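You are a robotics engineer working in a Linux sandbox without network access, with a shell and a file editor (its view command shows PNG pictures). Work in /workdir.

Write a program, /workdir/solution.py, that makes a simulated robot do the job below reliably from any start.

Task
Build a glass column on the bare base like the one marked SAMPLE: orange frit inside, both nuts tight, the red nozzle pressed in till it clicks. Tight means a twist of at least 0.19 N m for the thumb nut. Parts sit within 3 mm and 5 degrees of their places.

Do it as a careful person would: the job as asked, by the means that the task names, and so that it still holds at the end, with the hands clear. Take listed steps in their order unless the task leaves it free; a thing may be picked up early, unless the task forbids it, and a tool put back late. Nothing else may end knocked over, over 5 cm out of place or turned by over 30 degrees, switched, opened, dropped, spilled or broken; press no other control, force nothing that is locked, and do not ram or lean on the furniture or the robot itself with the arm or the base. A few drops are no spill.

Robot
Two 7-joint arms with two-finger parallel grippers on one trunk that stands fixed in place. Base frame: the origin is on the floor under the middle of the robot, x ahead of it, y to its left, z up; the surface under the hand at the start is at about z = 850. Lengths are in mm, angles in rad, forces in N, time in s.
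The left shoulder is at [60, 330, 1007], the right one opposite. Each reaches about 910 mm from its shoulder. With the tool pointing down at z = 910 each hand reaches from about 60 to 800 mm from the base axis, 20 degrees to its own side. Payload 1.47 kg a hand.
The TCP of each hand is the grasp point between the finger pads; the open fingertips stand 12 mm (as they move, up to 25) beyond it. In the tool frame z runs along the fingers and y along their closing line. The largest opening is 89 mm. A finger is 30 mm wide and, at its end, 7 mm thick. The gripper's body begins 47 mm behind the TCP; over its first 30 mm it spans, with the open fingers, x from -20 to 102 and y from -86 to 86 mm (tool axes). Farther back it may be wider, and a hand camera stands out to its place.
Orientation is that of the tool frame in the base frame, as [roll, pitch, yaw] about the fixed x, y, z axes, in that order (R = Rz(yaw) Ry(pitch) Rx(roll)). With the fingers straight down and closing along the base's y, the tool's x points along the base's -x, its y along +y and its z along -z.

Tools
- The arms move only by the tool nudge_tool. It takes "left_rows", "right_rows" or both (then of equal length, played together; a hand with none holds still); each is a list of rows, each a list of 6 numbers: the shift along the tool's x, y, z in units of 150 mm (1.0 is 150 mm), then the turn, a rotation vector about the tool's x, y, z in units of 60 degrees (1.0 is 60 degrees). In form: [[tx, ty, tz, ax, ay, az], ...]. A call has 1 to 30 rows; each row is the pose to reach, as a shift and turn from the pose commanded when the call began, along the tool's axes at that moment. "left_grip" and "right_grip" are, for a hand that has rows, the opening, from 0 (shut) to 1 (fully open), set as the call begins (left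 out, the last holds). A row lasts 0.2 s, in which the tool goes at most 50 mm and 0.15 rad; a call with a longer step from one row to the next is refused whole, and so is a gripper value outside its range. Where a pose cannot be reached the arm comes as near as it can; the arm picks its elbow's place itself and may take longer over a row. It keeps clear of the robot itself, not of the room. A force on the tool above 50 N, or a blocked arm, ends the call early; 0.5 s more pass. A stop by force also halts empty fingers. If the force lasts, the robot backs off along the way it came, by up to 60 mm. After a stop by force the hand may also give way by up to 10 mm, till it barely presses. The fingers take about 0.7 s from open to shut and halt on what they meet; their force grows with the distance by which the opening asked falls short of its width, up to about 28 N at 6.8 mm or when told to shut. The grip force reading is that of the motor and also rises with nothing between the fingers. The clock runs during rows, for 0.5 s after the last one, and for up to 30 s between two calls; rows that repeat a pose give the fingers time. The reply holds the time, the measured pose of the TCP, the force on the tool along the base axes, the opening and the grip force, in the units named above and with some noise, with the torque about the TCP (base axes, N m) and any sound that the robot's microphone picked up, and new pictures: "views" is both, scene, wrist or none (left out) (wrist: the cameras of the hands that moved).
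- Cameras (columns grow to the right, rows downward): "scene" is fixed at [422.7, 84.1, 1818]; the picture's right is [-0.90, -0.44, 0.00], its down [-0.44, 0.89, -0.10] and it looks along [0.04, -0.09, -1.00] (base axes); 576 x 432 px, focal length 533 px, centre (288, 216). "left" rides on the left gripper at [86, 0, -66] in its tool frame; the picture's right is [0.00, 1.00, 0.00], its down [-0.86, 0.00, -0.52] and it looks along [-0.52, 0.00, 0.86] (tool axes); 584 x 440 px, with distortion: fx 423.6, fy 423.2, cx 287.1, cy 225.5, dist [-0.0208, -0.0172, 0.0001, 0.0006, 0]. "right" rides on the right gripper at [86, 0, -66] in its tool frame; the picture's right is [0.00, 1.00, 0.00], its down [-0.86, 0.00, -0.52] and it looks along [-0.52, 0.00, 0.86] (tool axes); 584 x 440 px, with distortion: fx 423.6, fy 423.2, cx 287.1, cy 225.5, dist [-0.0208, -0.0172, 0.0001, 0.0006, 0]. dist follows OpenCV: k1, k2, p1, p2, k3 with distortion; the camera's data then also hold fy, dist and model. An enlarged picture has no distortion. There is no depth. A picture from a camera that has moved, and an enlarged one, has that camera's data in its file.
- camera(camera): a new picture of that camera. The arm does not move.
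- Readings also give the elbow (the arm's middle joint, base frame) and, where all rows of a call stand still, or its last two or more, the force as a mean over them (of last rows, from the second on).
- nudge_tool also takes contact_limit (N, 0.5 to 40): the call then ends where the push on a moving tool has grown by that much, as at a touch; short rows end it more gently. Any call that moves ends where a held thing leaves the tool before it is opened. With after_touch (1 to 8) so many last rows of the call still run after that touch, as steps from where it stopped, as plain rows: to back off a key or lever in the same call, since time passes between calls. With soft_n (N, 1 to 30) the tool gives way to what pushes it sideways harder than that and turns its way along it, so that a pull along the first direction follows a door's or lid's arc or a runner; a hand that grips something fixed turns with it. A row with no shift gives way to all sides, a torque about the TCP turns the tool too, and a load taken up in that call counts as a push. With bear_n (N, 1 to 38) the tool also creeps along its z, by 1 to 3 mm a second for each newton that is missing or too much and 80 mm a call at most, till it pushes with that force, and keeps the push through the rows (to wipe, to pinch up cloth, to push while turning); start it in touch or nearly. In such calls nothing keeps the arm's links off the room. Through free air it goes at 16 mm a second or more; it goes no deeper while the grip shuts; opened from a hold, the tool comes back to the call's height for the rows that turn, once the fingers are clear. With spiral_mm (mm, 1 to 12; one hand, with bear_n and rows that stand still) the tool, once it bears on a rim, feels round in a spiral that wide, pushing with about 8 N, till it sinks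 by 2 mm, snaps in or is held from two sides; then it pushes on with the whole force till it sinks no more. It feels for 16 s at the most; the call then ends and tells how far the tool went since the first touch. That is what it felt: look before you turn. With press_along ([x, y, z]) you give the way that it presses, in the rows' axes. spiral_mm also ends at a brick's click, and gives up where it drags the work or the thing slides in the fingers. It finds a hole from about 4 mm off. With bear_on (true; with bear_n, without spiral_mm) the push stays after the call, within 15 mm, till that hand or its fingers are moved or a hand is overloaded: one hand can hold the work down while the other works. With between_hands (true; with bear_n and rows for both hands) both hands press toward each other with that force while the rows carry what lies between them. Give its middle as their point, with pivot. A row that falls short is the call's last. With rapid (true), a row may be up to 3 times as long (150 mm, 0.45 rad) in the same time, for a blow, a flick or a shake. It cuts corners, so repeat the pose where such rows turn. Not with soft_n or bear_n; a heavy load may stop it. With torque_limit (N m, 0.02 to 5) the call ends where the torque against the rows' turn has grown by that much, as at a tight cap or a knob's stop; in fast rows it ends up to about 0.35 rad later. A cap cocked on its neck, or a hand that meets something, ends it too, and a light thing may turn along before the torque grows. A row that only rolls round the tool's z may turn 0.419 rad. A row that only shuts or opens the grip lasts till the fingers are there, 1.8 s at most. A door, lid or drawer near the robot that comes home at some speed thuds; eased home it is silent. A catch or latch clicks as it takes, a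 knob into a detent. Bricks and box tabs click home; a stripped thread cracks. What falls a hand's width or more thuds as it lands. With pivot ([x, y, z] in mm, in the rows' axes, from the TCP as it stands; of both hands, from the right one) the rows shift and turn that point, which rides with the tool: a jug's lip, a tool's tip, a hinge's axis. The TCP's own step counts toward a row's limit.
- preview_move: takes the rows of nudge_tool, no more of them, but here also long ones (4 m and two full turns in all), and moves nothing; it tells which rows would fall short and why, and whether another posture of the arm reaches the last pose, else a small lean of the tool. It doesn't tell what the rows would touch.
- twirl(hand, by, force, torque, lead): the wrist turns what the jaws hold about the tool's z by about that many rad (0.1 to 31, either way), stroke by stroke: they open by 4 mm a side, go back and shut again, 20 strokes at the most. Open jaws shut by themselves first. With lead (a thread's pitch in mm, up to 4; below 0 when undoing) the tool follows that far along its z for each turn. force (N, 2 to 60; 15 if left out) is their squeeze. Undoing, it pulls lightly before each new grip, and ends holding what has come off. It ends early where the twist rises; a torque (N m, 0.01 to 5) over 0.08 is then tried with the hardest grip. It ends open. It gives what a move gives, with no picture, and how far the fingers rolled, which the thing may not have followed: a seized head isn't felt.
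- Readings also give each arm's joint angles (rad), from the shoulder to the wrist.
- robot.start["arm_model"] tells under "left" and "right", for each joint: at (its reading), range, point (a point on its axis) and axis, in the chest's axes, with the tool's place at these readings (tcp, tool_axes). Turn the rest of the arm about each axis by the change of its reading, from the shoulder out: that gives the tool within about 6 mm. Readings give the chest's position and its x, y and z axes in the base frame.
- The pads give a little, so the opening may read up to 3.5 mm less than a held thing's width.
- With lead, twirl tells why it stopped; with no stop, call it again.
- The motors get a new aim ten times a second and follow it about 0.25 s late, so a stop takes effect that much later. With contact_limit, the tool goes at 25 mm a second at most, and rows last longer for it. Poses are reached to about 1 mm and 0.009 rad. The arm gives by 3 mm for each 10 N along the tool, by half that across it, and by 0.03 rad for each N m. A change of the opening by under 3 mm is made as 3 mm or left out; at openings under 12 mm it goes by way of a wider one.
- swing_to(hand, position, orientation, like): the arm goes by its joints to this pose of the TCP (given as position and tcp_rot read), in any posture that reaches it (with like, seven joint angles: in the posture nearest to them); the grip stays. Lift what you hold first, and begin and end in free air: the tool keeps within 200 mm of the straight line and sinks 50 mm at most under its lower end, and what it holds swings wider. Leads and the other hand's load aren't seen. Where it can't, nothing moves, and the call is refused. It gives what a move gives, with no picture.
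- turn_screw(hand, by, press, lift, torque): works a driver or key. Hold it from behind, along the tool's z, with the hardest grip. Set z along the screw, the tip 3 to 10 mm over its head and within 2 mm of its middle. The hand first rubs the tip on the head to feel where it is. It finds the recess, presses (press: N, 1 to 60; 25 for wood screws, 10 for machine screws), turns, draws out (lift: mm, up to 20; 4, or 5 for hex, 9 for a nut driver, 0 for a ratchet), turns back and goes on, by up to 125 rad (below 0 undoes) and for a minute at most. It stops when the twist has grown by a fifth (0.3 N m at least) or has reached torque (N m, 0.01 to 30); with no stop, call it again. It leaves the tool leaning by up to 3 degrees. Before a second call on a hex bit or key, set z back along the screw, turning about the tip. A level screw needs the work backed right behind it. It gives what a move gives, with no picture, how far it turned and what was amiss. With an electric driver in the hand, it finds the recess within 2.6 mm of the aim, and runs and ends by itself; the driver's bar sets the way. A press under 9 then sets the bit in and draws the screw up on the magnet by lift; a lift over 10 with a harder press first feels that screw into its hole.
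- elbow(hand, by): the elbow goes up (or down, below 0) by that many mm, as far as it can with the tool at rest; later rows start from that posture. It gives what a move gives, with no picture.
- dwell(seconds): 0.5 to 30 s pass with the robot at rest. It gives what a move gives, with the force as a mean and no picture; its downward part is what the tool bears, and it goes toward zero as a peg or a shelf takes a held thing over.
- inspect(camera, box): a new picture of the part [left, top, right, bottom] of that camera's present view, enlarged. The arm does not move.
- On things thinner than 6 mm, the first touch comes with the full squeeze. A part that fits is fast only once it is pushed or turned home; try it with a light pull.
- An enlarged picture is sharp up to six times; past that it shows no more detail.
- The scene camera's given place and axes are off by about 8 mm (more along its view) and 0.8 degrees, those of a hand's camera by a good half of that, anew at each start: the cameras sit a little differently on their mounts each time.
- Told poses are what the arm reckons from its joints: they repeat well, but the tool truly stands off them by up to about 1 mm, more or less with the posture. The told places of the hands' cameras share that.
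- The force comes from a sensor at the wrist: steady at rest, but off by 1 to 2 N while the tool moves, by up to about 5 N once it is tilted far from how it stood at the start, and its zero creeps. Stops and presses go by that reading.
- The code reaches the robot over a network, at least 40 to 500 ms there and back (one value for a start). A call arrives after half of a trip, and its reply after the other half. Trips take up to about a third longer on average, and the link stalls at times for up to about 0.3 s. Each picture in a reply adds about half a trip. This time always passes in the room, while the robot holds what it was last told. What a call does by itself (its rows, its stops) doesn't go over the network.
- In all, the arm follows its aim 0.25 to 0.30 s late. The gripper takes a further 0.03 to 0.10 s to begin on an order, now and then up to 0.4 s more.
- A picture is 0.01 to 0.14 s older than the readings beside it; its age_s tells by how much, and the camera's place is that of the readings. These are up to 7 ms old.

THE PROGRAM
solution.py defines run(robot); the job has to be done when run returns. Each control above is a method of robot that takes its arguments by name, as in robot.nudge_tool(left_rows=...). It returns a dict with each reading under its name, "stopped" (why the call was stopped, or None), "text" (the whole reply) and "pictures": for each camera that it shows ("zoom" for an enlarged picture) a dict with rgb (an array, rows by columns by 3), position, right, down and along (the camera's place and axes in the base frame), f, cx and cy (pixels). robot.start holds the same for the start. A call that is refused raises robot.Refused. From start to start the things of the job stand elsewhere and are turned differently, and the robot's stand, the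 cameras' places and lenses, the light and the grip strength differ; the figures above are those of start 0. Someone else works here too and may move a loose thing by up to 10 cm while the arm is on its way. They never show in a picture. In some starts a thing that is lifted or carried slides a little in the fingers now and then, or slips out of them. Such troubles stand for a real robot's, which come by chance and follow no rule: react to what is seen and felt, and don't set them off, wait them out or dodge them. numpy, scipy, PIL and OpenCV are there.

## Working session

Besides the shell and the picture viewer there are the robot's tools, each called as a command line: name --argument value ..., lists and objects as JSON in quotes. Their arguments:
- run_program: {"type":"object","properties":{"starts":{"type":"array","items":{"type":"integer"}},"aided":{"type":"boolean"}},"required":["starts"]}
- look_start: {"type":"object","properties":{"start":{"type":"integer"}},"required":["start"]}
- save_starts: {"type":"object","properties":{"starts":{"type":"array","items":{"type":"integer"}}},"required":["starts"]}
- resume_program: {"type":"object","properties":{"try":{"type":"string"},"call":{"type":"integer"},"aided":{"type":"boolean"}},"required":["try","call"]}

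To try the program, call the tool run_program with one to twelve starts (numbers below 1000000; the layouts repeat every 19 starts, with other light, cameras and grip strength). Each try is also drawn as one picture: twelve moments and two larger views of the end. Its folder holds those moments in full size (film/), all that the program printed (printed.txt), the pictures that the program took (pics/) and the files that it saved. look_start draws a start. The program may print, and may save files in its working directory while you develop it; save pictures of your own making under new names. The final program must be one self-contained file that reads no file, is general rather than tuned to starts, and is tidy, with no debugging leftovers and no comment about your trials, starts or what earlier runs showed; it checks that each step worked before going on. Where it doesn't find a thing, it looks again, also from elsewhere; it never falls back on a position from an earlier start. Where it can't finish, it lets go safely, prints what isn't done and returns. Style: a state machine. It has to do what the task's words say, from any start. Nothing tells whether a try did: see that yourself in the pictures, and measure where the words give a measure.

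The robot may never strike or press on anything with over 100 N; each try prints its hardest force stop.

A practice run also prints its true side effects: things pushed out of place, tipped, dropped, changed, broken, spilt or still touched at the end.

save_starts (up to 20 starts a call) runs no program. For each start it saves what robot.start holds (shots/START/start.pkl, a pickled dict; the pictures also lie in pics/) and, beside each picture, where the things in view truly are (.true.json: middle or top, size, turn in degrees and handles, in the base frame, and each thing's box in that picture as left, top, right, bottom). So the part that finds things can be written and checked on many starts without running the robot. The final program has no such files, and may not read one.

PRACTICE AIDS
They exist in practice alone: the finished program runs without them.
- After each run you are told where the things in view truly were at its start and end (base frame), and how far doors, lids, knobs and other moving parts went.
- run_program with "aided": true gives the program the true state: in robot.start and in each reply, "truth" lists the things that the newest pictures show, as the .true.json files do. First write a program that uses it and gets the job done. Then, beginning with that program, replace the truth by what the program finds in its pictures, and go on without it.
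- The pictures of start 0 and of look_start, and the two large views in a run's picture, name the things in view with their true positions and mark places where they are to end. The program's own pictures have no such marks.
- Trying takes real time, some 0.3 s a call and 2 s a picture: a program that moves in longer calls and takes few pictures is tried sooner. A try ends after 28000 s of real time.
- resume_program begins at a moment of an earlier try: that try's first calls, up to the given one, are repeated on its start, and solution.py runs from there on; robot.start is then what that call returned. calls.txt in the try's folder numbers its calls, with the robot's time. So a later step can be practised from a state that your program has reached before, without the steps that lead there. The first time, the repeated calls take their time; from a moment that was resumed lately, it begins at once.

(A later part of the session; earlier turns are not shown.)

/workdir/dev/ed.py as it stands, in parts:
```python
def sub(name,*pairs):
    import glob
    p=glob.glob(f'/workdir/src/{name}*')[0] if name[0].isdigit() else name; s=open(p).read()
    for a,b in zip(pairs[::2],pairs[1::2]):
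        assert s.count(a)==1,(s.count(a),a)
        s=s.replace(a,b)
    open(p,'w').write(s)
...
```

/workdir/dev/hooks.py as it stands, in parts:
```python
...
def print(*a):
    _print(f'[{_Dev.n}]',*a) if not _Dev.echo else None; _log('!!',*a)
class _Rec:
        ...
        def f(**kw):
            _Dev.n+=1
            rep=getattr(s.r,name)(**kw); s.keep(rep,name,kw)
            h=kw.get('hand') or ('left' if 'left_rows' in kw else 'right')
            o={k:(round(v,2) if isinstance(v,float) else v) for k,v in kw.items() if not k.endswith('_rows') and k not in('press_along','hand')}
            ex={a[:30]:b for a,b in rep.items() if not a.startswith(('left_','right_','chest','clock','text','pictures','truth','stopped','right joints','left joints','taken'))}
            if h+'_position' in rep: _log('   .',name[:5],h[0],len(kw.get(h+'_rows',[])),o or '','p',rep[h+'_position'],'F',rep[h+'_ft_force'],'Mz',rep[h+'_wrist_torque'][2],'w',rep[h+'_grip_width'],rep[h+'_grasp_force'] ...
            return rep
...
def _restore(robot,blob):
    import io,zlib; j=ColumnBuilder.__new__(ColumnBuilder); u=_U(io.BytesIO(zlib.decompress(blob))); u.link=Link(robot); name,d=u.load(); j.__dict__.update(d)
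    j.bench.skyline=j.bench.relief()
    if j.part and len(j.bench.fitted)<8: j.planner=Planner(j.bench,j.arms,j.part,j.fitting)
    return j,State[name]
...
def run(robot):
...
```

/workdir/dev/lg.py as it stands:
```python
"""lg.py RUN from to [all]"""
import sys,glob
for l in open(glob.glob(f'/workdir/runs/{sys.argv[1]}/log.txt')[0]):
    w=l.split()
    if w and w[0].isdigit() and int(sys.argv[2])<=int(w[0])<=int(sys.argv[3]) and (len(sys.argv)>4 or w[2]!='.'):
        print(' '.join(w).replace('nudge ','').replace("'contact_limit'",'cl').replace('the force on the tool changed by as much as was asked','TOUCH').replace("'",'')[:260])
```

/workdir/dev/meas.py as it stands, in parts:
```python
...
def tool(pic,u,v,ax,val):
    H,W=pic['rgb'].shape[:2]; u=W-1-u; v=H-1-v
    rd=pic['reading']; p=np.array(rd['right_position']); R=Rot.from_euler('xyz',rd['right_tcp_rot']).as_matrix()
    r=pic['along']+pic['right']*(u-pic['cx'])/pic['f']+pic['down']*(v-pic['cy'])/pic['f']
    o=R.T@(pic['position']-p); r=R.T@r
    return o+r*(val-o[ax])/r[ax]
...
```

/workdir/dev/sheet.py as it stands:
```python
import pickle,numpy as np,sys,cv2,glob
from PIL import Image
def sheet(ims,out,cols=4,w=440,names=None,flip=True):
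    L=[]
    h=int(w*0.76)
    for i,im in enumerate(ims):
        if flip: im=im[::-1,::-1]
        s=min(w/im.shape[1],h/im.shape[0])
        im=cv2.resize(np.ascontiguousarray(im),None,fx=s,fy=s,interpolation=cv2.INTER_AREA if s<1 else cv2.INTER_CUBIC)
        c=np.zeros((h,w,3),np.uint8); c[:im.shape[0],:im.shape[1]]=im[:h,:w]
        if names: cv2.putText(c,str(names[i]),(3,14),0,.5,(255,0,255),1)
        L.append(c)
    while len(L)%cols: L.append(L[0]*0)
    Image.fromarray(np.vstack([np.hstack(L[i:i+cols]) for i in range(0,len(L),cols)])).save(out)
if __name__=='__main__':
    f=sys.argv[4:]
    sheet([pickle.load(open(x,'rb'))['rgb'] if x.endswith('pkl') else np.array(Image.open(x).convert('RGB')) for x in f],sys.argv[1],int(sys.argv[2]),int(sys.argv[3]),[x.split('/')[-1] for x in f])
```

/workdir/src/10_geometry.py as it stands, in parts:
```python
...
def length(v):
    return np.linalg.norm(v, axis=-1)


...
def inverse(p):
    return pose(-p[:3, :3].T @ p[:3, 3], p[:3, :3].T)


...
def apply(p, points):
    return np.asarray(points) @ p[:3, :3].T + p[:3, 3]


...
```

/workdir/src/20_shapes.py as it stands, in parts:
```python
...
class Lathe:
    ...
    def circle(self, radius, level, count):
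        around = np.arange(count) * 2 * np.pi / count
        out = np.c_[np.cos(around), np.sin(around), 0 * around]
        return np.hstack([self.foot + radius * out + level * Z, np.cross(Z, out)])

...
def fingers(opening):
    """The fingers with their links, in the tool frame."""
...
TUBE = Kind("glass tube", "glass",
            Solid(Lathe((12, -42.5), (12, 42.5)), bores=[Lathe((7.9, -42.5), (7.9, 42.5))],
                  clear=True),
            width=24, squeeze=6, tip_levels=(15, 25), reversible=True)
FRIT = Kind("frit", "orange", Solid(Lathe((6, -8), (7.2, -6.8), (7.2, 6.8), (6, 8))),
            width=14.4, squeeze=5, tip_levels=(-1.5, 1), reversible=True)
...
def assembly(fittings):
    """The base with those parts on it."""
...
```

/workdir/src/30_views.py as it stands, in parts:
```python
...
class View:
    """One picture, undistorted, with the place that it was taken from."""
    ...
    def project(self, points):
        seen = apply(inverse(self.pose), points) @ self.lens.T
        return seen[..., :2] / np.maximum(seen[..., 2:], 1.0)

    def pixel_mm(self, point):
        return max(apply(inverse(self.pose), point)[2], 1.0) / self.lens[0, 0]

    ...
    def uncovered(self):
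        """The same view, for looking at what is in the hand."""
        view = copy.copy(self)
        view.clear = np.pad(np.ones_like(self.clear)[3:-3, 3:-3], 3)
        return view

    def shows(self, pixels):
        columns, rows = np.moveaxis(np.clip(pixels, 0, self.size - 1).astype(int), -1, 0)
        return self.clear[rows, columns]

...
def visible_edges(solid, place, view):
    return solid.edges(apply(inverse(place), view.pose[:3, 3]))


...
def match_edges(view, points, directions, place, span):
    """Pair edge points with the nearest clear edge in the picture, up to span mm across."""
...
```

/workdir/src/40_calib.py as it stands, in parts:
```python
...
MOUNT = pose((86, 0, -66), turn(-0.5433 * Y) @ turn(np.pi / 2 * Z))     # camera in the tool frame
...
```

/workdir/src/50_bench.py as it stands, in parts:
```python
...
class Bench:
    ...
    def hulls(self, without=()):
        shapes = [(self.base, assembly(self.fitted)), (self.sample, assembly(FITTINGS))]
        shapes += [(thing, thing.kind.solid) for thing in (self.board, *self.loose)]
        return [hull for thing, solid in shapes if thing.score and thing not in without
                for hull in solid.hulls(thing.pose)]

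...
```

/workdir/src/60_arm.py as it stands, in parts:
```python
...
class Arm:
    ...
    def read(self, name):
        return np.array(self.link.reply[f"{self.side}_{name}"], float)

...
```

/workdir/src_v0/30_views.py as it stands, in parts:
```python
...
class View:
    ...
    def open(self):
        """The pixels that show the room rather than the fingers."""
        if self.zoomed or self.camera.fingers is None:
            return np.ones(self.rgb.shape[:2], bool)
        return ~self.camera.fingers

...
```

```bash
cd /workdir; ls runs | tail -8; grep -n "twirl" runs/023_start9/log.txt | head -12 | cut -c1-330; python3 - <<'E'
import pickle
r,s=pickle.load(open('/workdir/runs/023_start9/rec.pkl','rb'))
k=0
for n,name,kw,d in r:
    if name=='twirl':
        k+=1
        if k in(1,7,8): print(n,kw,{a:b for a,b in d.items() if not a.startswith(('left_','right_','chest','pictures','truth','text'))}); print(d['text'][:400])
print(sorted(s)[:40])
E
```

```text
017_start3
018_start3
019_start3
020_start3
021_start7
022_start3
023_start3
023_start9
395:279   781    . twirl r 0 {'by': 17.0, 'lead': 1.0} p [465.6, -246.3, 1021.6] F [0.1, 0.0, -0.6] Mz 0.0 w 35.1 0.1  {'fingers rolled': 17.0, 'strokes': 7}
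402:286   844    . twirl r 0 {'by': 15.67, 'lead': 1.0} p [465.1, -246.4, 1020.0] F [0.0, -0.3, -0.7] Mz 0.01 w 37.7 0.0  {'fingers rolled': 15.673, 'strokes': 6}
420:300   909    . twirl r 0 {'by': 11.98, 'lead': 1.0} p [465.7, -246.9, 1018.6] F [0.1, -0.5, -0.8] Mz 0.02 w 37.7 0.0  {'fingers rolled': 11.973, 'strokes': 5}
488:348  1069    . twirl r 0 {'by': 17.0, 'lead': 1.0} p [449.0, -180.4, 1020.8] F [0.6, -0.2, -0.5] Mz 0.01 w 37.7 0.0  {'fingers rolled': 17.0, 'strokes': 8}
493:353  1112    . twirl r 0 {'by': 15.67, 'lead': 1.0} p [448.5, -179.3, 1021.3] F [0.2, 0.0, -1.1] Mz 0.0 w 35.6 0.1 oo hard, or the strokes slip, at about 0.53 N m {'fingers rolled': 5.341, 'strokes': 5}
279 {'hand': 'right', 'by': 17.0, 'lead': 1.0} {'stopped': None, 'clock': 781.1, 'fingers rolled': 17.0, 'strokes': 7}
clock: 781.1
left_position: [201.1, 480.5, 1149.5]
left_tcp_rot: [-3.136, -0.001, -1.393]
left_ft_force: [-0.2, 0.0, 0.8]
left_mean force: [-0.07, 0.01, 0.79]
left_wrist_torque: [0.0, -0.03, -0.01]
left_grip_width: 31.7
left_grasp_force: 0.1
left_joint angles: [0.756, -1.253, -0.456, 2.1, -0.538, 2.183, -1.121]
left_elbow: [-116.0, 528.1, 1143.0]
right_position: [465.6, -246.3, 1021.6]
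right_tcp_r
[0, 38, 51, 66, 71, 83, 85, 92, 94, 128, 146, 151, 164, 177, 182, 195, 210, 215, 228, 243, 248, 258, 270, 275, 287, 292, 301, 306, 319, 335, 340, 354, 359, 394, 428, 463, 498, 532, 568]
```

```bash
cd /workdir; python3 dev/lg.py 023_start9 0 400 | cut -c1-170 | sed -n 60,150p
```

```text
164 470 plan right glass tube direct pitch 0 [-0.4 0. 40.4]
164 470 INSERT 2
168 479 hand glass tube [-0.4 -0. 40.4] moved [-0. -0. 0.] pitch -0.1 s 0.50 err [-0.5 -1.5 -1. ] ttilt 0
168 479 base 2 base [ 457.4 -215.1 855.8] tilt 0.0 s 0.47 yaw 103.9 err [ 0.4 -2.1 -1.2] ttilt 0
171 489 hand glass tube [-0.3 0.1 40.4] moved [ 0.1 0.1 -0.1] pitch -0.1 s 0.47 err [-0.8 -1.8 -0.6] ttilt 0
171 489 base 3 base [ 457.3 -214.7 855.9] tilt 0.0 s 0.47 yaw 104.0 err [ 0.3 -1.7 -1.1] ttilt 0
177 502 CHECK 2
182 511 base 2 base [ 457.3 -214.7 855.9] tilt 0.0 s 0.47 yaw 104.3 err [ 0.3 -1.7 -1.1] ttilt 0
182 511 check glass tube [ 457.5 -214.1 929.8] tilt 0.0 s 0.44 off [ 0.6 -0.3 0.4] err [-0.5 -1.1 -0.2] ttilt 0
182 511 PLAN 3
182 511 plan right frit direct pitch 0 [-0. 0. 23.5]
182 511 PICK 3
185 520 part frit [594.7 14.7 857.3] tilt 0.0 s 0.70 raw 0.70 err [-0.3 -1.3 -0.7] ttilt 0
187 528 part frit [595.1 14.6 857.5] tilt 0.0 s 0.82 raw 0.82 err [ 0.1 -1.4 -0.5] ttilt 0
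195 542 hand frit [-0.4 0. 23.3] moved [-0.3 0. 0.1] pitch 0.0 s 0.63 err [ 0.1 -1.4 -0.6] ttilt 0
195 542 PLAN 3
195 542 plan right frit direct pitch -0 [-0.4 0. 23.3]
195 542 INSERT 3
199 551 hand frit [-0.1 -0. 24.2] moved [ 0.2 -0. 0.9] pitch -0.1 s 0.61 err [ 0.7 -1.3 0.3] ttilt 0
199 551 base 2 base [ 457.3 -214.3 855.9] tilt 0.0 s 0.46 yaw 103.9 err [ 0.3 -1.3 -1.1] ttilt 0
202 557 hand frit [-0.4 -0. 24.5] moved [-0.2 0. 0.3] pitch -0.0 s 0.66 err [ 0.3 -1.1 -0.3] ttilt 0
202 557 base 3 base [ 457.4 -214.3 856. ] tilt 0.0 s 0.47 yaw 104.0 err [ 0.4 -1.3 -1. ] ttilt 0
210 571 CHECK 3
215 580 base 2 base [ 457.1 -214.7 856. ] tilt 0.0 s 0.45 yaw 104.3 err [ 0.1 -1.7 -1. ] ttilt 0
215 580 check frit [ 456.5 -214.6 903.3] tilt 0.0 s 0.53 off [0.2 0.6 0.3] err [-0.5 -1.6 -0.7] ttilt 0
215 580 PLAN 4
215 580 plan right inlet block direct pitch 0 [-0. 0. 23.6]
215 580 PICK 4
218 588 part inlet block [381.2 138.7 860.6] tilt 0.0 s 0.68 raw 0.68 err [ 0.2 -1.3 -1.4] ttilt 0
220 595 part inlet block [381.4 138.7 860.8] tilt 0.0 s 0.72 raw 0.72 err [ 0.4 -1.3 -1.2] ttilt 0
228 610 hand inlet block [-0.7 0. 24. ] moved [-0.4 0. -0. ] pitch -0.7 s 0.78 err [ 0.3 -1.2 -1.5] ttilt 0
228 610 PLAN 4
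228 610 plan right inlet block direct pitch 1 [-0.7 0. 24. ]
228 610 INSERT 4
232 619 hand inlet block [-0.7 0. 24.1] moved [-0. -0. 0.1] pitch -0.0 s 0.74 err [-0.4 -1.9 -1. ] ttilt 0
232 619 base 2 base [ 457.1 -214. 855.9] tilt 0.0 s 0.44 yaw 103.9 err [ 0.1 -1. -1.1] ttilt 0
235 625 hand inlet block [-0.7 0. 24.1] moved [ 0. -0. 0.] pitch -0.0 s 0.73 err [ 0.3 -1.2 -0.5] ttilt 0
235 625 base 3 base [ 457.1 -214. 855.7] tilt 0.0 s 0.45 yaw 104.0 err [ 0.1 -1. -1.3] ttilt 0
243 644 CHECK 4
248 654 base 2 base [ 457.2 -214.5 855.9] tilt 0.0 s 0.38 yaw 104.1 err [ 0.2 -1.5 -1.1] ttilt 0
248 654 check inlet block [ 456.8 -214.1 975.8] tilt 0.0 s 0.67 off [ 0.5 0.3 -0.1] err [-0.2 -1.1 -1.2] ttilt 0
248 654 PLAN 5
248 654 plan right thumb nut direct pitch 0 [-0. 0. 20.9]
248 654 PICK 5
251 662 part thumb nut [460.9 -48. 857.8] tilt 0.0 s 0.69 raw 0.69 err [-0.1 -1. -0.2] ttilt 0
253 670 part thumb nut [460.9 -48. 857.4] tilt 0.0 s 0.69 raw 0.69 err [-0.1 -1. -0.6] ttilt 0
258 680 hand thumb nut [ 0.1 -0. 20.3] moved [ 0.1 -0. -0.6] pitch 0.0 s 0.72 err [-0.1 -0.7 -0.3] ttilt 1
258 680 PLAN 5
258 680 plan right thumb nut direct pitch -0 [ 0.1 -0. 20.3]
258 680 INSERT 5
262 689 hand thumb nut [ 0.2 -0. 20.2] moved [ 0.1 0. -0.1] pitch -0.1 s 0.67 err [ 0.4 -0.7 -0.6] ttilt 1
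262 689 base 2 base [ 457.2 -214.3 855.6] tilt 0.0 s 0.46 yaw 103.7 err [ 0.2 -1.3 -1.4] ttilt 0
265 695 hand thumb nut [ 0.3 -0. 20.1] moved [ 0.1 -0. -0.1] pitch 0.2 s 0.73 err [ 1. -0.6 0.2] ttilt 1
265 695 base 3 base [ 457.2 -214.3 855.7] tilt 0.0 s 0.46 yaw 103.8 err [ 0.2 -1.3 -1.3] ttilt 0
270 705 CHECK 5
275 714 base 2 base [ 456.6 -214.4 855.7] tilt 0.0 s 0.45 yaw 103.4 err [-0.4 -1.4 -1.3] ttilt 0
275 714 check thumb nut [ 465.5 -247. 1002.9] tilt 0.0 s 0.70 off [-0.7 -1.1 1.5] err [ 0.5 -1. -0.1] ttilt 0
275 714 SCREW 5
287 846 CHECK 5
292 855 base 2 base [ 456.8 -214.7 855.9] tilt 0.0 s 0.44 yaw 103.7 err [-0.2 -1.7 -1.1] ttilt 0
292 855 check thumb nut [ 466.1 -247.4 998.3] tilt 0.0 s 0.65 off [-1.1 -1.4 -3.3] err [ 1.1 -0.4 0.3] ttilt 0
292 855 SCREW 5
301 910 CHECK 5
306 919 base 2 base [ 457.1 -215. 855.9] tilt 0.0 s 0.40 yaw 104.1 err [ 0.1 -1. -1.1] ttilt 0
306 919 check thumb nut [ 466.3 -247.6 996.4] tilt 0.0 s 0.62 off [-0.9 -1. -5.2] err [ 1.3 -0.6 0.4] ttilt 0
306 919 PLAN 6
306 919 plan right thumb nut direct pitch 0 [-0. 0. 23.9]
306 919 PICK 6
309 927 part thumb nut [ 323. -194.6 858.8] tilt 0.0 s 0.71 raw 0.71 err [-0. -0.6 0.8] ttilt 0
311 934 part thumb nut [ 323.7 -194.8 858.1] tilt 0.0 s 0.71 raw 0.71 err [ 0.7 -0.8 0.1] ttilt 0
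319 949 hand thumb nut [ 0.2 0. 24.1] moved [-0. 0. 0.1] pitch 0.2 s 0.65 err [-0. -0.6 -0.1] ttilt 1
319 949 PLAN 6
319 949 plan right thumb nut direct pitch -0 [ 0.2 0. 24.1]
319 949 INSERT 6
323 957 hand thumb nut [ 0.2 0. 24.1] moved [-0. -0. 0.1] pitch -0.0 s 0.69 err [ 0.9 -0.4 -0. ] ttilt 1
323 957 base 2 base [ 457.4 -214.8 856.1] tilt 0.0 s 0.37 yaw 104.0 err [ 0.4 -0.8 -0.9] ttilt 0
326 962 hand thumb nut [ 0.2 0. 24.1] moved [-0. 0. 0.] pitch -0.1 s 0.67 err [ 0.5 -1.3 0.4] ttilt 0
326 962 base 3 base [ 457.5 -214.9 856.2] tilt 0.0 s 0.36 yaw 104.1 err [ 0.5 -0.9 -0.8] ttilt 0
335 980 CHECK 6
340 988 base 2 base [ 457. -215.1 855.7] tilt 0.0 s 0.45 yaw 104.1 err [ 0. -1.1 -1.3] ttilt 0
340 988 check thumb nut [ 448.7 -181.4 1001.8] tilt 0.0 s 0.63 off [ 1.7 -0.1 0.4] err [-0.3 -0.4 -1.2] ttilt 0
340 988 SCREW 6
354 1114 CHECK 6
359 1124 base 2 base [ 449.1 -215.6 855.8] tilt 0.0 s 0.00 yaw 98.9 err [ 0.1 -1.6 -1.2] ttilt 0
359 1124 !! CHECK: the base is not where it was
359 1124 RECOVER 6
359 1124 PLAN 6
359 1124 SEARCH 6
394 1209 base 6 base [ 449. -215.2 856. ] tilt 0.0 s 0.47 yaw 91.0 err [ 0. -1.2 -1. ] ttilt 0
394 1209 stock level 848.7 edge 300.0 | base [ 449. -215.2 856. ] tilt 0.0 s 0.47 | parts board [499.3 115.6 856.9] tilt 0.0 s 0.75 | thumb nut [549.3 65.6 858.4] tilt 0.
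394 1209 PLAN 6
```

```bash
cd /workdir; cat dev/common.py dev/ed.py dev/lg.py dev/plan0.py; ls runs/023_start9 runs/023_start9/pics | head -30 | tr '\n' ' '; ls runs | tr '\n' ' '
```

```text
import glob,pickle,sys,time
sys.path.insert(0,'/workdir/dev')
for _f in sorted(glob.glob('/workdir/src/*.py')): exec(compile(open(_f).read(),_f,'exec'))
from sheet import sheet
from PIL import Image
np.set_printoptions(precision=2,suppress=True,linewidth=170)
NAMES={'column base':BASE,'outlet block':OUTLET,'seal ring':RING,'column tube':TUBE,'frit':FRIT,'inlet block':INLET,'thumb nut':NUT,'inlet nozzle':NOZZLE,'column parts board':BOARD}
def load_survey(f):
    S=pickle.load(open(f,'rb')); cams={h:Camera() for h in('left','right','scene')}
    V=[]; truth={}; other={}
    for s in S:
        v=View(s,cams[s['side']]); v.side=s['side']; v.reading=s.get('reading'); V.append(v); v.pic=s
        if v.side!='scene': v.covers=fingers(88.9).hulls(v.told@inverse(MOUNT))
        for t in s['truth'] or []:
            if t['name'] in NAMES:
                c=np.array(t['centre'],float)
                if t['name']=='column base': c[2]=857
                truth[t['name'],tuple(c)]=dict(t,centre=c,kind=NAMES[t['name']])
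            elif 'centre' in t and 'size' in t: other[t['name'],tuple(t['centre'])]=t
    return cams,V,list(truth.values()),list(other.values())
def overlay(v,items,mm=None,size=400,c=None):
    c=items[0][1][:3,3] if c is None else c; mm=mm or items[0][0].radius*1.25
    r=mm/v.pixel_mm(c); uv=v.project(c); k=size/2/r
    M=np.array([[k,0,size/2-k*uv[0]],[0,k,size*.38-k*uv[1]]])
    im=cv2.warpAffine(v.rgb,M,(size,int(size*.76)),flags=cv2.INTER_CUBIC)
    for so,T in items:
        for p in v.project(apply(T,visible_edges(so,T,v)[0]))@M[:,:2].T+M[:,2]:
            if abs(p).max()<5000: cv2.circle(im,tuple(int(round(x*16)) for x in p),10,(0,255,0),-1,cv2.LINE_AA,4)
    return im
def calibrated(f,b=None):
    cams,V,truth,other=load_survey(f); b=b or Bench(); C,b.level,b.near_edge,T=pickle.load(open(f.replace('survey','cal'),'rb'))
    for h in C: cams[h].__dict__.update(C[h])
    for t,(p,s) in zip([b.base,b.board]+b.loose,T): t.pose,t.score=p,s
    return b,V[:-1],truth,other
def relief_image(b,other=()):
    r=b.relief(); im=cv2.applyColorMap(np.uint8(np.clip(r.heights[...,1]-850,0,255)),cv2.COLORMAP_TURBO)[...,::-1].copy()
    for t in other:
        c=Relief.GRID.cells(np.array(t['centre'],float))[::-1]; cv2.circle(im,tuple(map(int,c)),int(min(t['size'][:2])/2),(255,255,255),2); cv2.putText(im,str(int(t['centre'][2]+t['size'][2]/2-850)),tuple(map(int,c)),0,.9,(255,255,255),2)
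    return im[100:800,50:1200]
def sub(name,*pairs):
    import glob
    p=glob.glob(f'/workdir/src/{name}*')[0] if name[0].isdigit() else name; s=open(p).read()
    for a,b in zip(pairs[::2],pairs[1::2]):
        assert s.count(a)==1,(s.count(a),a)
        s=s.replace(a,b)
    open(p,'w').write(s)
def cut(name,a,b,new):
    """replace from a up to (not including) b"""
    import glob
    p=glob.glob(f'/workdir/src/{name}*')[0] if name[0].isdigit() else name; s=open(p).read()
    assert s.count(a)==1,(s.count(a),a)
    i=s.index(a); j=s.index(b,i+1) if b else len(s)
    open(p,'w').write(s[:i]+new+s[j:])
"""lg.py RUN from to [all]"""
import sys,glob
for l in open(glob.glob(f'/workdir/runs/{sys.argv[1]}/log.txt')[0]):
    w=l.split()
    if w and w[0].isdigit() and int(sys.argv[2])<=int(w[0])<=int(sys.argv[3]) and (len(sys.argv)>4 or w[2]!='.'):
        print(' '.join(w).replace('nudge ','').replace("'contact_limit'",'cl').replace('the force on the tool changed by as much as was asked','TOUCH').replace("'",'')[:260])
exec(open('dev/common.py').read())
class FakeRobot:
    def __init__(s,st): s.start=st
for f in sorted(glob.glob('runs/00[89]_*/survey.pkl'))[int(sys.argv[1])::2]:
    cams,V,truth,other=load_survey(f); n=int(f.split('start')[1].split('/')[0])
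    j=ColumnBuilder(FakeRobot(pickle.load(open(f'shots/{n}/start.pkl','rb')))); b=j.bench
    b,V,_,_=calibrated(f,b); b.take_stock(V); b.map_clutter(V)
    print('==',n,'level',round(b.level,1),b.base.middle,round(b.base.score,2),'sample',b.sample.middle,round(b.sample.score,2),'board',b.board.middle,round(b.board.score,2))
    for fit in FITTINGS:
        t0=time.time(); part=max((p for p in b.loose if p.kind is fit.kind),key=lambda p:p.tilt); P=Planner(b,j.arms,part,fit); H=P.holds(); t=P.to_column(H) or P.to_bench(H)
        if t and t.direct and abs(t.load.pose[0,2])<.01 and P.pick_cost(t.arm,t.load,t.source)+P.put_cost(t.arm,t.load,t.goal,t.direct)<5: pass
        elif t:
            u=t.load.pose[:3,2]; print(f'  {fit.kind.name:12s} tilt {part.tilt/DEG:3.0f}',t.arm.side,t.direct,f'pitch {np.arctan2(u[0],-u[2])/DEG:.0f}',t.load.middle.round(1),f'pick {P.pick_cost(t.arm,t.load,t.source):.1f} put {P.put_cost(t.arm,t.load,t.goal,t.direct):.1f} open {P.roomy_opening(t.arm,t.source@inverse(t.load.pose))-fit.kind.width:.0f} {P.roomy_opening(t.arm,shifted(t.goal@inverse(t.load.pose),fit.release*Z))-fit.kind.width:.0f} {time.time()-t0:.1f}s')
        else: print('  ',fit.kind.name,'NONE',H[0][0])
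        b.loose.remove(part); b.fitted.append(fit)
runs/023_start9: calls.txt film film.png log.txt pics printed.txt rec.pkl solution.py  runs/023_start9/pics: 000_left.json 000_left.png 000_right.json 000_right.png 000_scene.json 000_scene.png 007_scene.json 007_scene.png 010_left.json 010_left.png 012_left.json 012_left.png 015_left.json 015_left.png 018_left.json 018_left.png 020_left.json 020_left.png 023_left.json 002_start1 003_start7 004_start7 005_start7 006_start7 007_start18 007_start2 008_start0 008_start10 008_start13 008_start15 008_start16 008_start18 008_start2 008_start8 009_start12 010_start7 011_start3 012_start3 013_start3 014_start3 015_start3 016_start3 017_start3 018_start3 019_start3 020_start3 021_start7 022_start3 023_start3 023_start9 
```

```bash
cd /workdir; cat > dev/off.py <<'E'
"""Offline access to a recorded run."""
exec(open('/workdir/dev/common.py').read())
exec(open('/workdir/dev/hooks.py').read()); print=_print
class Run:
    def __init__(s,name):
        s.dir=glob.glob(f'/workdir/runs/{name}')[0]; r,s.snaps=pickle.load(open(s.dir+'/rec.pkl','rb')); s.rep={n:d for n,_,_,d in r}; s.calls={n:(a,k) for n,a,k,_ in r}
    def job(s,call):
        n=max(k for k in s.snaps if k<=call and (k>0 or len(s.snaps)==1)) if any(0<k<=call for k in s.snaps) else min(k for k in s.snaps if k>0)
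        class R: start=s.rep[n]
        return _restore(R,s.snaps[n])[0]
    def pic(s,call):
        side,p=next(iter(s.rep[call]['pictures'].items())); return side,dict(p,rgb=np.array(Image.open(f'{s.dir}/pics/{call:03d}_{side}.png').convert('RGB')))
    def view(s,call,j=None):
        j=j or s.job(call); side,p=s.pic(call); arm=j.arms[side=='right']; v=View(p,arm.camera); tool=v.told@inverse(MOUNT)
        v.covers=fingers(round(s.rep[call][side+'_grip_width'])).hulls(tool)
        if arm.load: v.covers+=arm.load.kind.solid.hulls(tool@arm.load.pose)
        return v
    def looks(s,a,b): return [n for n in range(a,b+1) if n in s.rep and s.rep[n]['pictures'] and 'scene' not in s.rep[n]['pictures']]
def support_image(v,so,T,mm=None,size=500,c=None):
    c=T[:3,3] if c is None else c; mm=mm or so.radius*1.25
    r=mm/v.pixel_mm(c); uv=v.project(c); k=size/2/r
    M=np.array([[k,0,size/2-k*uv[0]],[0,k,size*.38-k*uv[1]]])
    im=cv2.warpAffine(v.rgb,M,(size,int(size*.76)),flags=cv2.INTER_CUBIC)
    P,D=visible_edges(so,T,v); w=match_edges(v,P,D,T,.6).weights*len(P); px=v.project(apply(T,P))
    for p,a,sh in zip(px@M[:,:2].T+M[:,2],w,v.shows(px)):
        if abs(p).max()<5000 and sh: cv2.circle(im,tuple(int(round(x*16)) for x in p),16,(0,255,0) if a>.4 else (255,0,255),-1,cv2.LINE_AA,4)
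    return im
E
cat dev/sheet.py; python3 - <<'E'
exec(open('/workdir/dev/off.py').read())
r=Run('023_start9'); ims=[]
for c,s in((247,248),(248,248),(326,335),(340,340)):
    c=r.looks(c-3,c)[-1]; j=r.job(s); b=j.bench; v=r.view(c,r.job(c-1))
    ims.append(support_image(v,assembly(f for f in b.fitted[:6 if s>300 else 4] if f.kind not in(TUBE,FRIT)),b.base.pose,mm=100,c=b.base.middle+60*Z))
sheet(ims,'/workdir/v/a.png',2)
E
```

```text
import pickle,numpy as np,sys,cv2,glob
from PIL import Image
def sheet(ims,out,cols=4,w=440,names=None,flip=True):
    L=[]
    h=int(w*0.76)
    for i,im in enumerate(ims):
        if flip: im=im[::-1,::-1]
        s=min(w/im.shape[1],h/im.shape[0])
        im=cv2.resize(np.ascontiguousarray(im),None,fx=s,fy=s,interpolation=cv2.INTER_AREA if s<1 else cv2.INTER_CUBIC)
        c=np.zeros((h,w,3),np.uint8); c[:im.shape[0],:im.shape[1]]=im[:h,:w]
        if names: cv2.putText(c,str(names[i]),(3,14),0,.5,(255,0,255),1)
        L.append(c)
    while len(L)%cols: L.append(L[0]*0)
    Image.fromarray(np.vstack([np.hstack(L[i:i+cols]) for i in range(0,len(L),cols)])).save(out)
if __name__=='__main__':
    f=sys.argv[4:]
    sheet([pickle.load(open(x,'rb'))['rgb'] if x.endswith('pkl') else np.array(Image.open(x).convert('RGB')) for x in f],sys.argv[1],int(sys.argv[2]),int(sys.argv[3]),[x.split('/')[-1] for x in f])Traceback (most recent call last):
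  File "<stdin>", line 4, in <module>
  File "<string>", line 14, in view
  File "<string>", line 12, in pic
    fp = builtins.open(filename, "rb")
FileNotFoundError: [Errno 2] No such file or directory: '/workdir/runs/023_start9/pics/246_right.png'
```

```bash
cd /workdir; ls runs/023_start9/pics | grep png | tr '\n' ' ' | sed 's/.png//g; s/_right/r/g; s/_left/l/g'; python3 - <<'E'
exec(open('/workdir/dev/off.py').read())
r=Run('023_start9'); print(r.looks(0,400))
E
```

```text
000l 000r 000_scene 007_scene 010l 012l 015l 018l 020l 023l 026l 028l 034r 036r 039r 042r 044r 047r 050r 052r 057r 060r 069r 073r 075r 079r 092r 094r 099l 102l 111l 113l 115l 119l 121l 124l 126l 128l 130l 133l 135l 137l 139l 144r 146r 148r 151r 153r 155r 157r 160r 164l 166l 170l 184r 187r 190r 192r 201r 203r 205r 208r 218r 220r 224r 226r 234r 237r 239r 242r 253r 256r 259r 261r 270r 272r 274r 277r 289r 291r 294r 296r 302r 304r 306r 309r 317r 320r 337r 339r 352r 354r 357r 359r 367r 369r 371r 375r 387r 389r 407r 409r 413l 415l 417l 419l 421l 423l 425l 427l 431r 433r 435r 438r 440r 442r 444r 446r 449l 451l 453l 455l 457l 459l 462l 464l 467r 469r 471r 473r 475r 477r 479r 481r 486l 488l 490l 492l 494l 496l 498l 500l 503r 505r 507r 509r 511r 514r 516r 518r 521l 523l 525l 527l 529l 531l 533l 535l 540r 542r 544r 546r 548r 550r 552r 554r 557l 559l 561l 563l 565l 567l 569l 572l 575r 577r 579r 581r 583r 585r 587r 589r 593l 595l 597l 600l 602l 604l 606l 608l 612r 614r 616r 618r 620r 622r 624r 626r [7, 9, 11, 13, 15, 17, 19, 21, 24, 26, 28, 30, 32, 34, 36, 38, 41, 43, 51, 54, 56, 59, 69, 71, 75, 77, 85, 87, 89, 92, 94, 96, 98, 100, 102, 104, 106, 108, 110, 114, 116, 118, 120, 122, 124, 126, 128, 131, 133, 136, 149, 151, 154, 156, 164, 166, 168, 171, 180, 182, 185, 187, 195, 197, 199, 202, 213, 215, 218, 220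, 228, 230, 232, 235, 246, 248, 251, 253, 258, 260, 262, 265, 273, 275, 290, 292, 304, 306, 309, 311, 319, 321, 323, 326, 338, 340, 357, 359, 362, 364, 366, 368, 370, 372, 374, 376, 380, 382, 384, 386, 388, 390, 392, 394, 397, 399]
```

```bash
cd /workdir; sed -n 1,12p runs/023_start9/calls.txt | cut -c1-150; grep -n twirl runs/023_start9/calls.txt | cut -c1-150; tail -2 runs/023_start9/calls.txt | cut -c1-150; tail -3 runs/023_start9/log.txt | cut -c1-150; ls runs/023_start9/pics/*.png | wc -l; python3 dev/lg.py 023_start9 0 12 a | cut -c1-120
```

```text
1 5.3 s nudge_tool
2 6.5 s nudge_tool
3 10.9 s nudge_tool
4 12.4 s nudge_tool
5 12.9 s camera
6 18.1 s nudge_tool
7 19.4 s nudge_tool
8 22.4 s nudge_tool
9 23.6 s nudge_tool
10 26.4 s nudge_tool
11 27.6 s nudge_tool
12 30.5 s nudge_tool
279:279 781.1 s twirl
286:286 843.9 s twirl
300:300 908.7 s twirl
348:348 1069.2 s twirl
353:353 1112.0 s twirl
568 1695.4 s nudge_tool
569 1710.4 s nudge_tool
568  1695 FINISH 6
569  1710    . nudge r 29  p [199.1, -478.5, 1151.4] F [0.0, -0.6, -1.0] Mz -0.03 w 88.4 0.1  
569  1710 !! Not fitted: thumb nut, nozzle.
198
0 0 SURVEY 0
1 5 . l 21 p [199.9, 481.1, 1152.0] F [0.2, 0.0, 0.1] Mz 0.0 w 88.9 0.0
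2 6 . l 1 {left_grip: 1.0} p [199.9, 481.1, 1152.0] F [0.3, 0.2, 0.1] Mz 0.0 w 88.9 0.1
3 11 . r 17 p [199.9, -479.8, 1152.7] F [0.3, 0.0, 0.0] Mz -0.01 w 88.9 0.0
4 12 . r 1 {right_grip: 1.0} p [199.9, -479.7, 1152.7] F [0.4, -0.4, 0.1] Mz -0.01 w 88.9 0.1
6 18 . l 20 p [329.1, 78.9, 1148.2] F [0.0, 0.2, -0.1] Mz 0.0 w 88.9 0.1
7 19 . l 1 {views: wrist} p [329.0, 79.3, 1148.2] F [-0.2, 0.1, -0.2] Mz 0.0 w 88.9 0.1
8 22 . l 9 p [387.1, 153.8, 1154.6] F [0.0, 0.1, -0.2] Mz 0.0 w 88.9 0.0
9 24 . l 1 {views: wrist} p [387.1, 153.6, 1154.7] F [-0.1, 0.2, -0.1] Mz 0.0 w 88.9 0.1
10 26 . l 7 p [415.8, 306.0, 1165.4] F [0.0, -0.1, -0.1] Mz -0.02 w 88.9 0.1
11 28 . l 1 {views: wrist} p [415.9, 306.0, 1165.3] F [-0.1, -0.1, 0.0] Mz -0.01 w 88.9 0.1
12 30 . l 8 p [487.7, 181.3, 1169.6] F [0.2, 0.1, -0.2] Mz -0.01 w 88.9 0.0
```

```bash
cd /workdir; python3 - <<'E'
exec(open('dev/ed.py').read())
sub('/workdir/dev/off.py',"f'{s.dir}/pics/{call:03d}_{side}.png'","s.files[call]","s.calls={n:(a,k) for n,a,k,_ in r}","""s.calls={n:(a,k) for n,a,k,_ in r}
        F=sorted(glob.glob(s.dir+'/pics/*.png'),key=lambda f:int(f.split('/')[-1].split('_')[0])); N=[n for n,a,_,d in r if d['pictures'] and a!='start']; s.files=dict(zip(N[::-1],F[::-1]))""")
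exec(open('/workdir/dev/off.py').read())
r=Run('023_start9'); ims=[]; print(r.files[5],r.files[7])
for c,s in((247,248),(248,248),(326,335),(340,340)):
    c=r.looks(c-3,c)[-1]; j=r.job(s); b=j.bench; v=r.view(c,r.job(c-1))
    ims.append(support_image(v,assembly(f for f in b.fitted[:6 if s>300 else 4] if f.kind not in(TUBE,FRIT)),b.base.pose,mm=100,c=b.base.middle+60*Z))
sheet(ims,'/workdir/v/a.png',2,500)
E
```

```text
/workdir/runs/023_start9/pics/007_scene.png /workdir/runs/023_start9/pics/010_left.png
```

View /workdir/v/a.png

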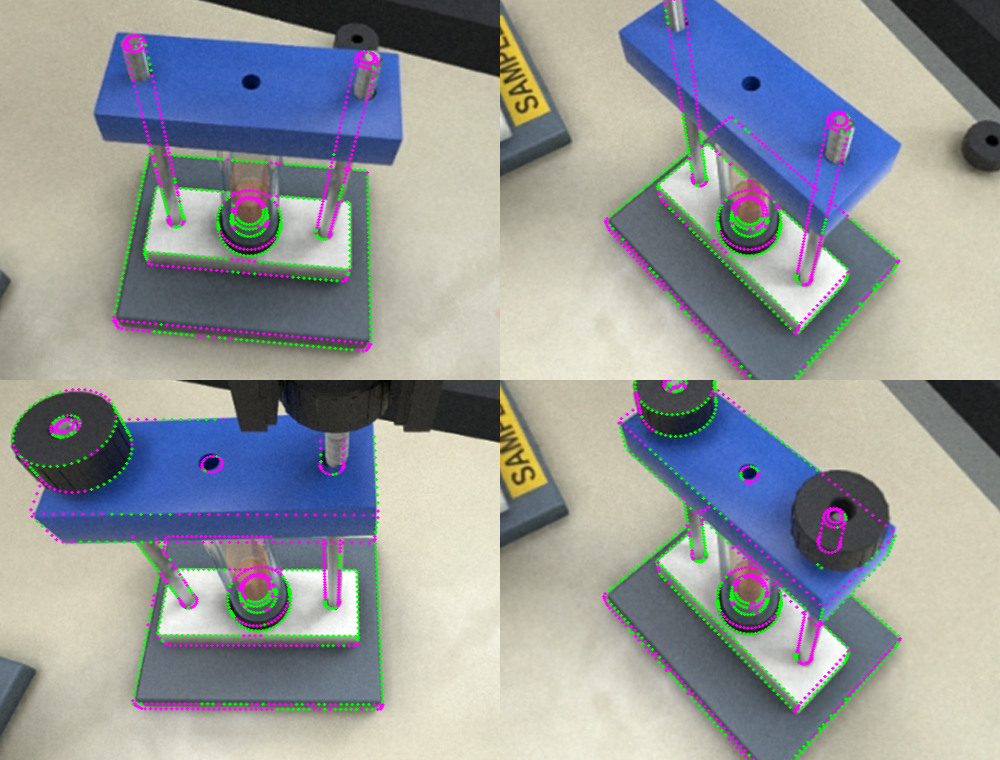

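```bash
cd /workdir; python3 dev/lg.py 023_start3 0 420 | grep -E "plan|hand thumb|hand seal" | cut -c1-150 | head -30; grep -c . runs/023_start3/log.txt
```

```text
38 82 plan right outlet block direct pitch 0 [ 0. -0. 12.6]
48 139 plan right outlet block direct pitch 1 [ 0.3 0.1 12.8]
66 175 plan left seal ring direct pitch 48 [-13.4 0. 22.8]
80 208 hand seal ring [-14.5 -0.1 24.5] moved [ 0. -0.1 0. ] pitch -0.1 s 0.70 err [-1.3 0.1 -2.7] ttilt 1
80 208 plan left seal ring direct pitch 48 [-14.5 -0.1 24.5]
84 216 hand seal ring [-14.5 -0.2 24.5] moved [-0. -0.1 -0. ] pitch 0.0 s 0.67 err [-1.3 -0. -3.9] ttilt 1
87 226 hand seal ring [-14.5 -0.2 24.6] moved [-0. 0. 0.1] pitch -0.1 s 0.69 err [-1.3 0.2 -2.2] ttilt 1
101 256 plan right glass tube direct pitch 0 [-0. 0. 39.9]
114 281 plan right glass tube direct pitch -0 [ 0.1 -0.1 40. ]
132 318 plan right frit direct pitch 0 [-0. 0. 23.5]
144 344 plan right frit direct pitch -0 [-0.6 0. 23.1]
164 376 plan right inlet block direct pitch 0 [-0. 0. 23.6]
177 402 plan right inlet block direct pitch 1 [-0.4 0. 22.8]
197 441 plan left thumb nut direct pitch 48 [-12.3 0. 21.9]
208 470 hand thumb nut [-10.5 0. 20.4] moved [ 2. 0. -2.1] pitch -4.7 s 0.80 err [-1.1 1.4 3.4] ttilt 1
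208 470 plan left thumb nut direct pitch 53 [-10.5 0. 20.4]
212 478 hand thumb nut [-10.4 0. 20.4] moved [ 0.1 -0. -0. ] pitch 0.5 s 0.79 err [-1.8 1.2 3.9] ttilt 5
213 480 hand thumb nut [-10.3 0. 20.3] moved [ 0.1 0. -0. ] pitch 0.2 s 0.74 err [-1.8 1.2 4. ] ttilt 5
246 550 plan left thumb nut direct pitch 52 [-10.3 0. 20.3]
251 576 hand thumb nut [-10.4 -0. 20.2] moved [-0.1 -0. -0.1] pitch 0.2 s 0.76 err [-0.7 1.5 4. ] ttilt 4
252 578 hand thumb nut [-10.4 -0. 20.2] moved [ 0. -0. -0.] pitch 0.0 s 0.75 err [-0.7 1.6 4. ] ttilt 4
285 649 plan left thumb nut direct pitch 52 [-10.4 -0. 20.2]
290 674 hand thumb nut [-10.6 -0.1 20.1] moved [-0.2 -0. -0.1] pitch -0.0 s 0.77 err [-1.3 0.7 4.4] ttilt 4
291 675 hand thumb nut [-10.6 -0.1 20.1] moved [-0.1 -0. 0. ] pitch -0.1 s 0.78 err [-1.3 0.8 4.4] ttilt 4
324 746 plan left thumb nut direct pitch 52 [-10.6 -0.1 20.1]
329 772 hand thumb nut [-10.8 -0. 20. ] moved [-0.2 0. -0.1] pitch -0.0 s 0.80 err [-0.6 0.7 4. ] ttilt 3
332 777 hand thumb nut [-10.8 -0. 20.1] moved [ 0. -0. 0.1] pitch -0.1 s 0.78 err [-1. 1.1 3.8] ttilt 3
409 1091 plan right thumb nut direct pitch 0 [-0. 0. 20.9]
2593
```

```bash
cd /workdir; python3 - <<'E'
exec(open('/workdir/dev/off.py').read())
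ims=[]
for run,c in(('023_start3',208),('023_start3',84),('023_start9',258),('023_start9',195)):
    r=Run(run); j=r.job(c); v=r.view(c,j).uncovered(); arm=[a for a in j.arms if a.load][0]; T=v.told@inverse(MOUNT)@arm.load.pose
    ims.append(support_image(v,arm.load.kind.solid,T,mm=28)); print(r.rep[c][arm.side+'_grip_width'],r.rep[c][arm.side+'_position'],apply(inverse(v.pose),T[:3,3]))
sheet(ims,'/workdir/v/a.png',2,500)
E
python3 dev/lg.py 023_start3 197 212 a | cut -c1-200
```

```text
24.7 [544.4, 221.4, 916.8] [ -0.9  42.  117. ]
25.5 [455.0, -133.2, 1054.2] [ -1.   43.3 122.6]
24.7 [460.3, -47.0, 912.5] [ -0.2  28.6 104.8]
14.3 [594.7, 15.6, 915.5] [ -0.2  27.4 107.6]
197 441 . r 1 {views: wrist} p [480.1, -87.6, 1088.5] F [0.1, 0.4, 0.4] Mz -0.01 w 88.9 0.0
197 441 base 2 base [ 494.1 -114.1 856.2] tilt 0.0 s 0.43 yaw -144.6 err [-0.9 -2.1 -0.8] ttilt 0
197 441 check inlet block [ 494.1 -114.1 975.8] tilt 0.0 s 0.58 off [-0. 0. -0.4] err [ 0.1 -2.1 -1.2] ttilt 0
197 441 PLAN 5
197 441 plan left thumb nut direct pitch 48 [-12.3 0. 21.9]
197 441 PICK 5
198 447 . r 16 p [199.0, -478.2, 1151.8] F [0.2, 0.4, 0.3] Mz 0.0 w 88.9 0.0
199 451 . l 16 p [543.3, 220.8, 1050.2] F [-0.3, -0.2, -0.3] Mz 0.02 w 32.0 0.0
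200 452 . l 1 {left_grip: 0.44} p [543.3, 221.0, 1050.2] F [-0.3, -0.4, -0.3] Mz 0.04 w 38.7 0.0
201 453 . l 1 {views: wrist} p [543.4, 221.0, 1050.2] F [-0.4, -0.2, -0.4] Mz 0.02 w 38.7 0.0
201 453 part thumb nut [550.8 219.1 857. ] tilt 0.0 s 0.75 raw 0.75 err [-1.2 1.1 -1. ] ttilt 0
202 460 . l 14 {cl: 5} p [545.0, 221.1, 915.4] F [-0.2, -0.5, -0.3] Mz 0.04 w 38.7 0.0
203 461 . l 1 {views: wrist} p [545.1, 221.1, 915.5] F [-0.1, -0.3, -0.5] Mz 0.03 w 38.7 0.0
203 461 part thumb nut [551.3 218.9 858.4] tilt 0.0 s 0.62 raw 0.62 err [-0.7 0.9 0.4] ttilt 0
204 462 . l 2 {cl: 5} p [544.9, 221.0, 896.4] F [-0.2, 0.0, -0.3] Mz 0.0 w 38.7 0.1
205 465 . l 11 {cl: 3.0} p [544.4, 221.3, 881.7] F [-0.2, -0.1, -0.5] Mz 0.01 w 38.7 0.0
206 467 . l 1 {left_grip: 0.18} p [544.5, 221.4, 881.8] F [-0.1, -0.1, -0.6] Mz 0.01 w 24.7 22.4
207 469 . l 4 {cl: 5} p [544.4, 221.4, 916.9] F [0.0, -0.1, -0.6] Mz 0.0 w 24.7 22.2
208 470 . l 1 {views: wrist} p [544.4, 221.4, 916.8] F [0.1, -0.3, -0.6] Mz 0.02 w 24.7 22.4
208 470 hand thumb nut [-10.5 0. 20.4] moved [ 2. 0. -2.1] pitch -4.7 s 0.80 err [-1.1 1.4 3.4] ttilt 1
208 470 PLAN 5
208 470 plan left thumb nut direct pitch 53 [-10.5 0. 20.4]
208 470 INSERT 5
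209 474 . l 13 p [543.6, -54.4, 1051.8] F [0.1, -0.5, -0.5] Mz 0.03 w 24.7 22.2
210 475 . l 1 {views: wrist} p [543.6, -54.3, 1051.9] F [0.2, -0.4, -0.5] Mz 0.01 w 24.7 22.9
211 477 . l 5 p [486.0, -123.1, 1051.5] F [0.0, -0.3, -0.7] Mz 0.01 w 24.7 22.8
212 478 . l 1 {views: wrist} p [486.0, -122.9, 1051.5] F [-0.1, -0.4, -0.7] Mz 0.03 w 24.7 22.2
212 478 hand thumb nut [-10.4 0. 20.4] moved [ 0.1 -0. -0. ] pitch 0.5 s 0.79 err [-1.8 1.2 3.9] ttilt 5
212 478 base 2 base [ 494. -111.5 856.1] tilt 0.0 s 0.00 yaw -144.5 err [-1. 0.5 -0.9] ttilt 0
212 478 !! INSERT: the base is not where it was
212 478 RECOVER 5
```

View /workdir/v/a.png

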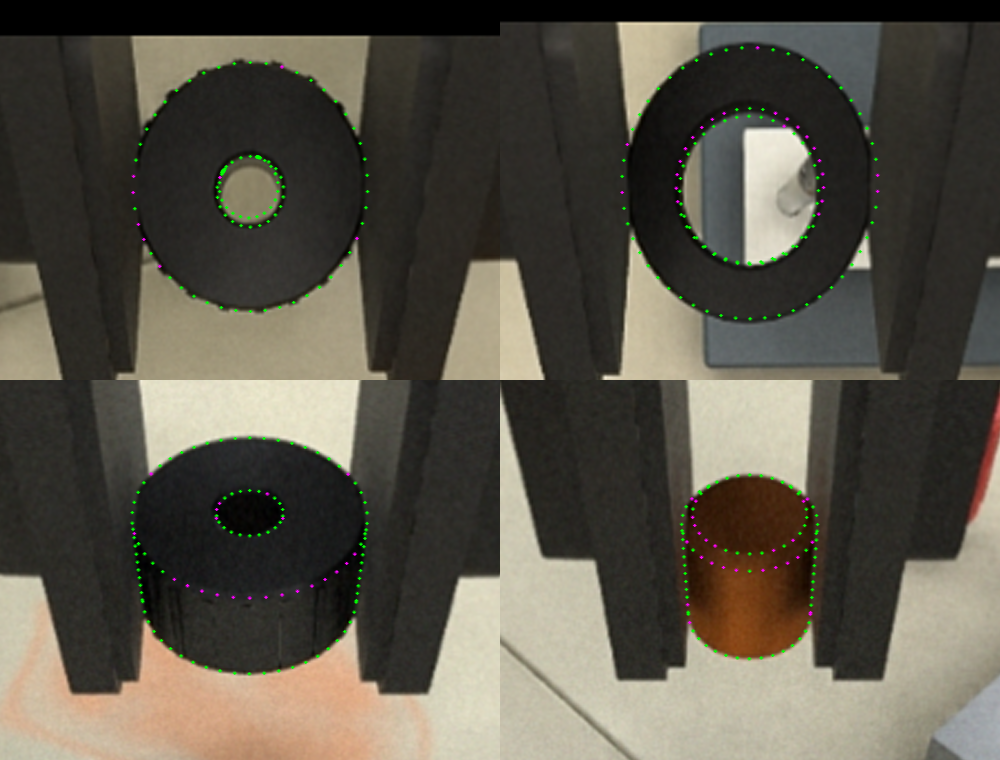

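```bash
cd /workdir; python3 - <<'E'
exec(open('/workdir/dev/off.py').read())
np.set_printoptions(precision=2)
A=[];B=[]
for run in('023_start3','023_start9'):
    r=Run(run)
    for n in range(1,500):
        if n not in r.calls: continue
        a,k=r.calls[n]
        for s in('left','right'):
            if s+'_rows' in k and s+'_position' in r.rep[n-1]:
                R=Rotation.from_euler('xyz',r.rep[n-1][s+'_tcp_rot']).as_matrix(); cmd=R@np.array(k[s+'_rows'][-1][:3])*150; got=np.subtract(r.rep[n][s+'_position'],r.rep[n-1][s+'_position'])
                if k.get('contact_limit')==5 and length(cmd)<2.5: A.append((run[-1],n,cmd,got))
                if length(cmd)==0 and 'bear_n' not in k: B.append(got)
for x in A[:28]: print(*x)
print(len(A),'idle drift',np.std(B,0))
E
```

```text
3 74 [-0.39  0.15 -0.34] [ 0.2  0.3 -0.2]
3 75 [-0.59 -0.15 -0.14] [-1.2  0.1 -1. ]
3 76 [ 0.61 -0.25  0.86] [ 1.  -0.6  1.1]
3 89 [-0.37  0.12 -0.04] [0.  0.4 0.5]
3 90 [-0.37 -0.28 -0.54] [-0.2 -0.2 -0.6]
3 108 [ 0.65 -0.56  0.31] [ 0.7 -1.2  0.3]
3 109 [-0.05  0.64  0.01] [ 0.1  1.1 -0.2]
3 110 [-0.15 -0.46  0.21] [-0.3 -1.   0.1]
3 139 [-0.52  0.47 -0.09] [-0.8  0.7  0.2]
3 140 [ 0.28 -0.23 -0.29] [ 0.1 -0.1 -0.1]
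3 153 [-0.49  0.26  0.11] [-0.2  0.   0.2]
3 154 [-0.29  0.26 -0.09] [-1.   0.4 -0.2]
3 155 [ 0.71 -0.14  0.11] [ 1.  -0.6  0.1]
3 171 [ 0.71  0.19 -0.12] [ 1.5  0.5 -1.1]
3 172 [-0.79 -0.31  0.98] [-0.9 -0.7  1.4]
3 173 [ 0.11  0.39 -0.42] [-0.2  0.6  0.2]
3 334 [ 1.39 -0.1  -0.79] [0.  0.2 0. ]
3 335 [ 1.39 -0.3  -0.79] [ 0.5 -0.4  0. ]
3 336 [ 0.89  0.1  -0.79] [-0.1  0.1 -0.1]
3 351 [-0.76 -0.36 -0.42] [-1.2 -0.8 -0.8]
3 352 [0.44 0.44 0.38] [1.3 0.6 1. ]
3 353 [-0.86 -0.16 -0.62] [-1.8 -0.4 -1.6]
3 354 [0.94 0.24 0.98] [1.3 0.8 1.2]
3 416 [ 0.43 -0.02  0.55] [0.8 0.  1.6]
3 417 [-0.37 -0.02 -1.05] [-0.6  0.1 -1.4]
3 430 [-0.08 -0.01 -0.11] [ 0.  -0.7 -0.5]
3 431 [-0.08  0.69  0.39] [-0.7  1.7  1. ]
3 432 [ 0.62 -1.01 -0.61] [ 1.  -1.3 -1.1]
79 idle drift [0.16 0.22 0.19]
```

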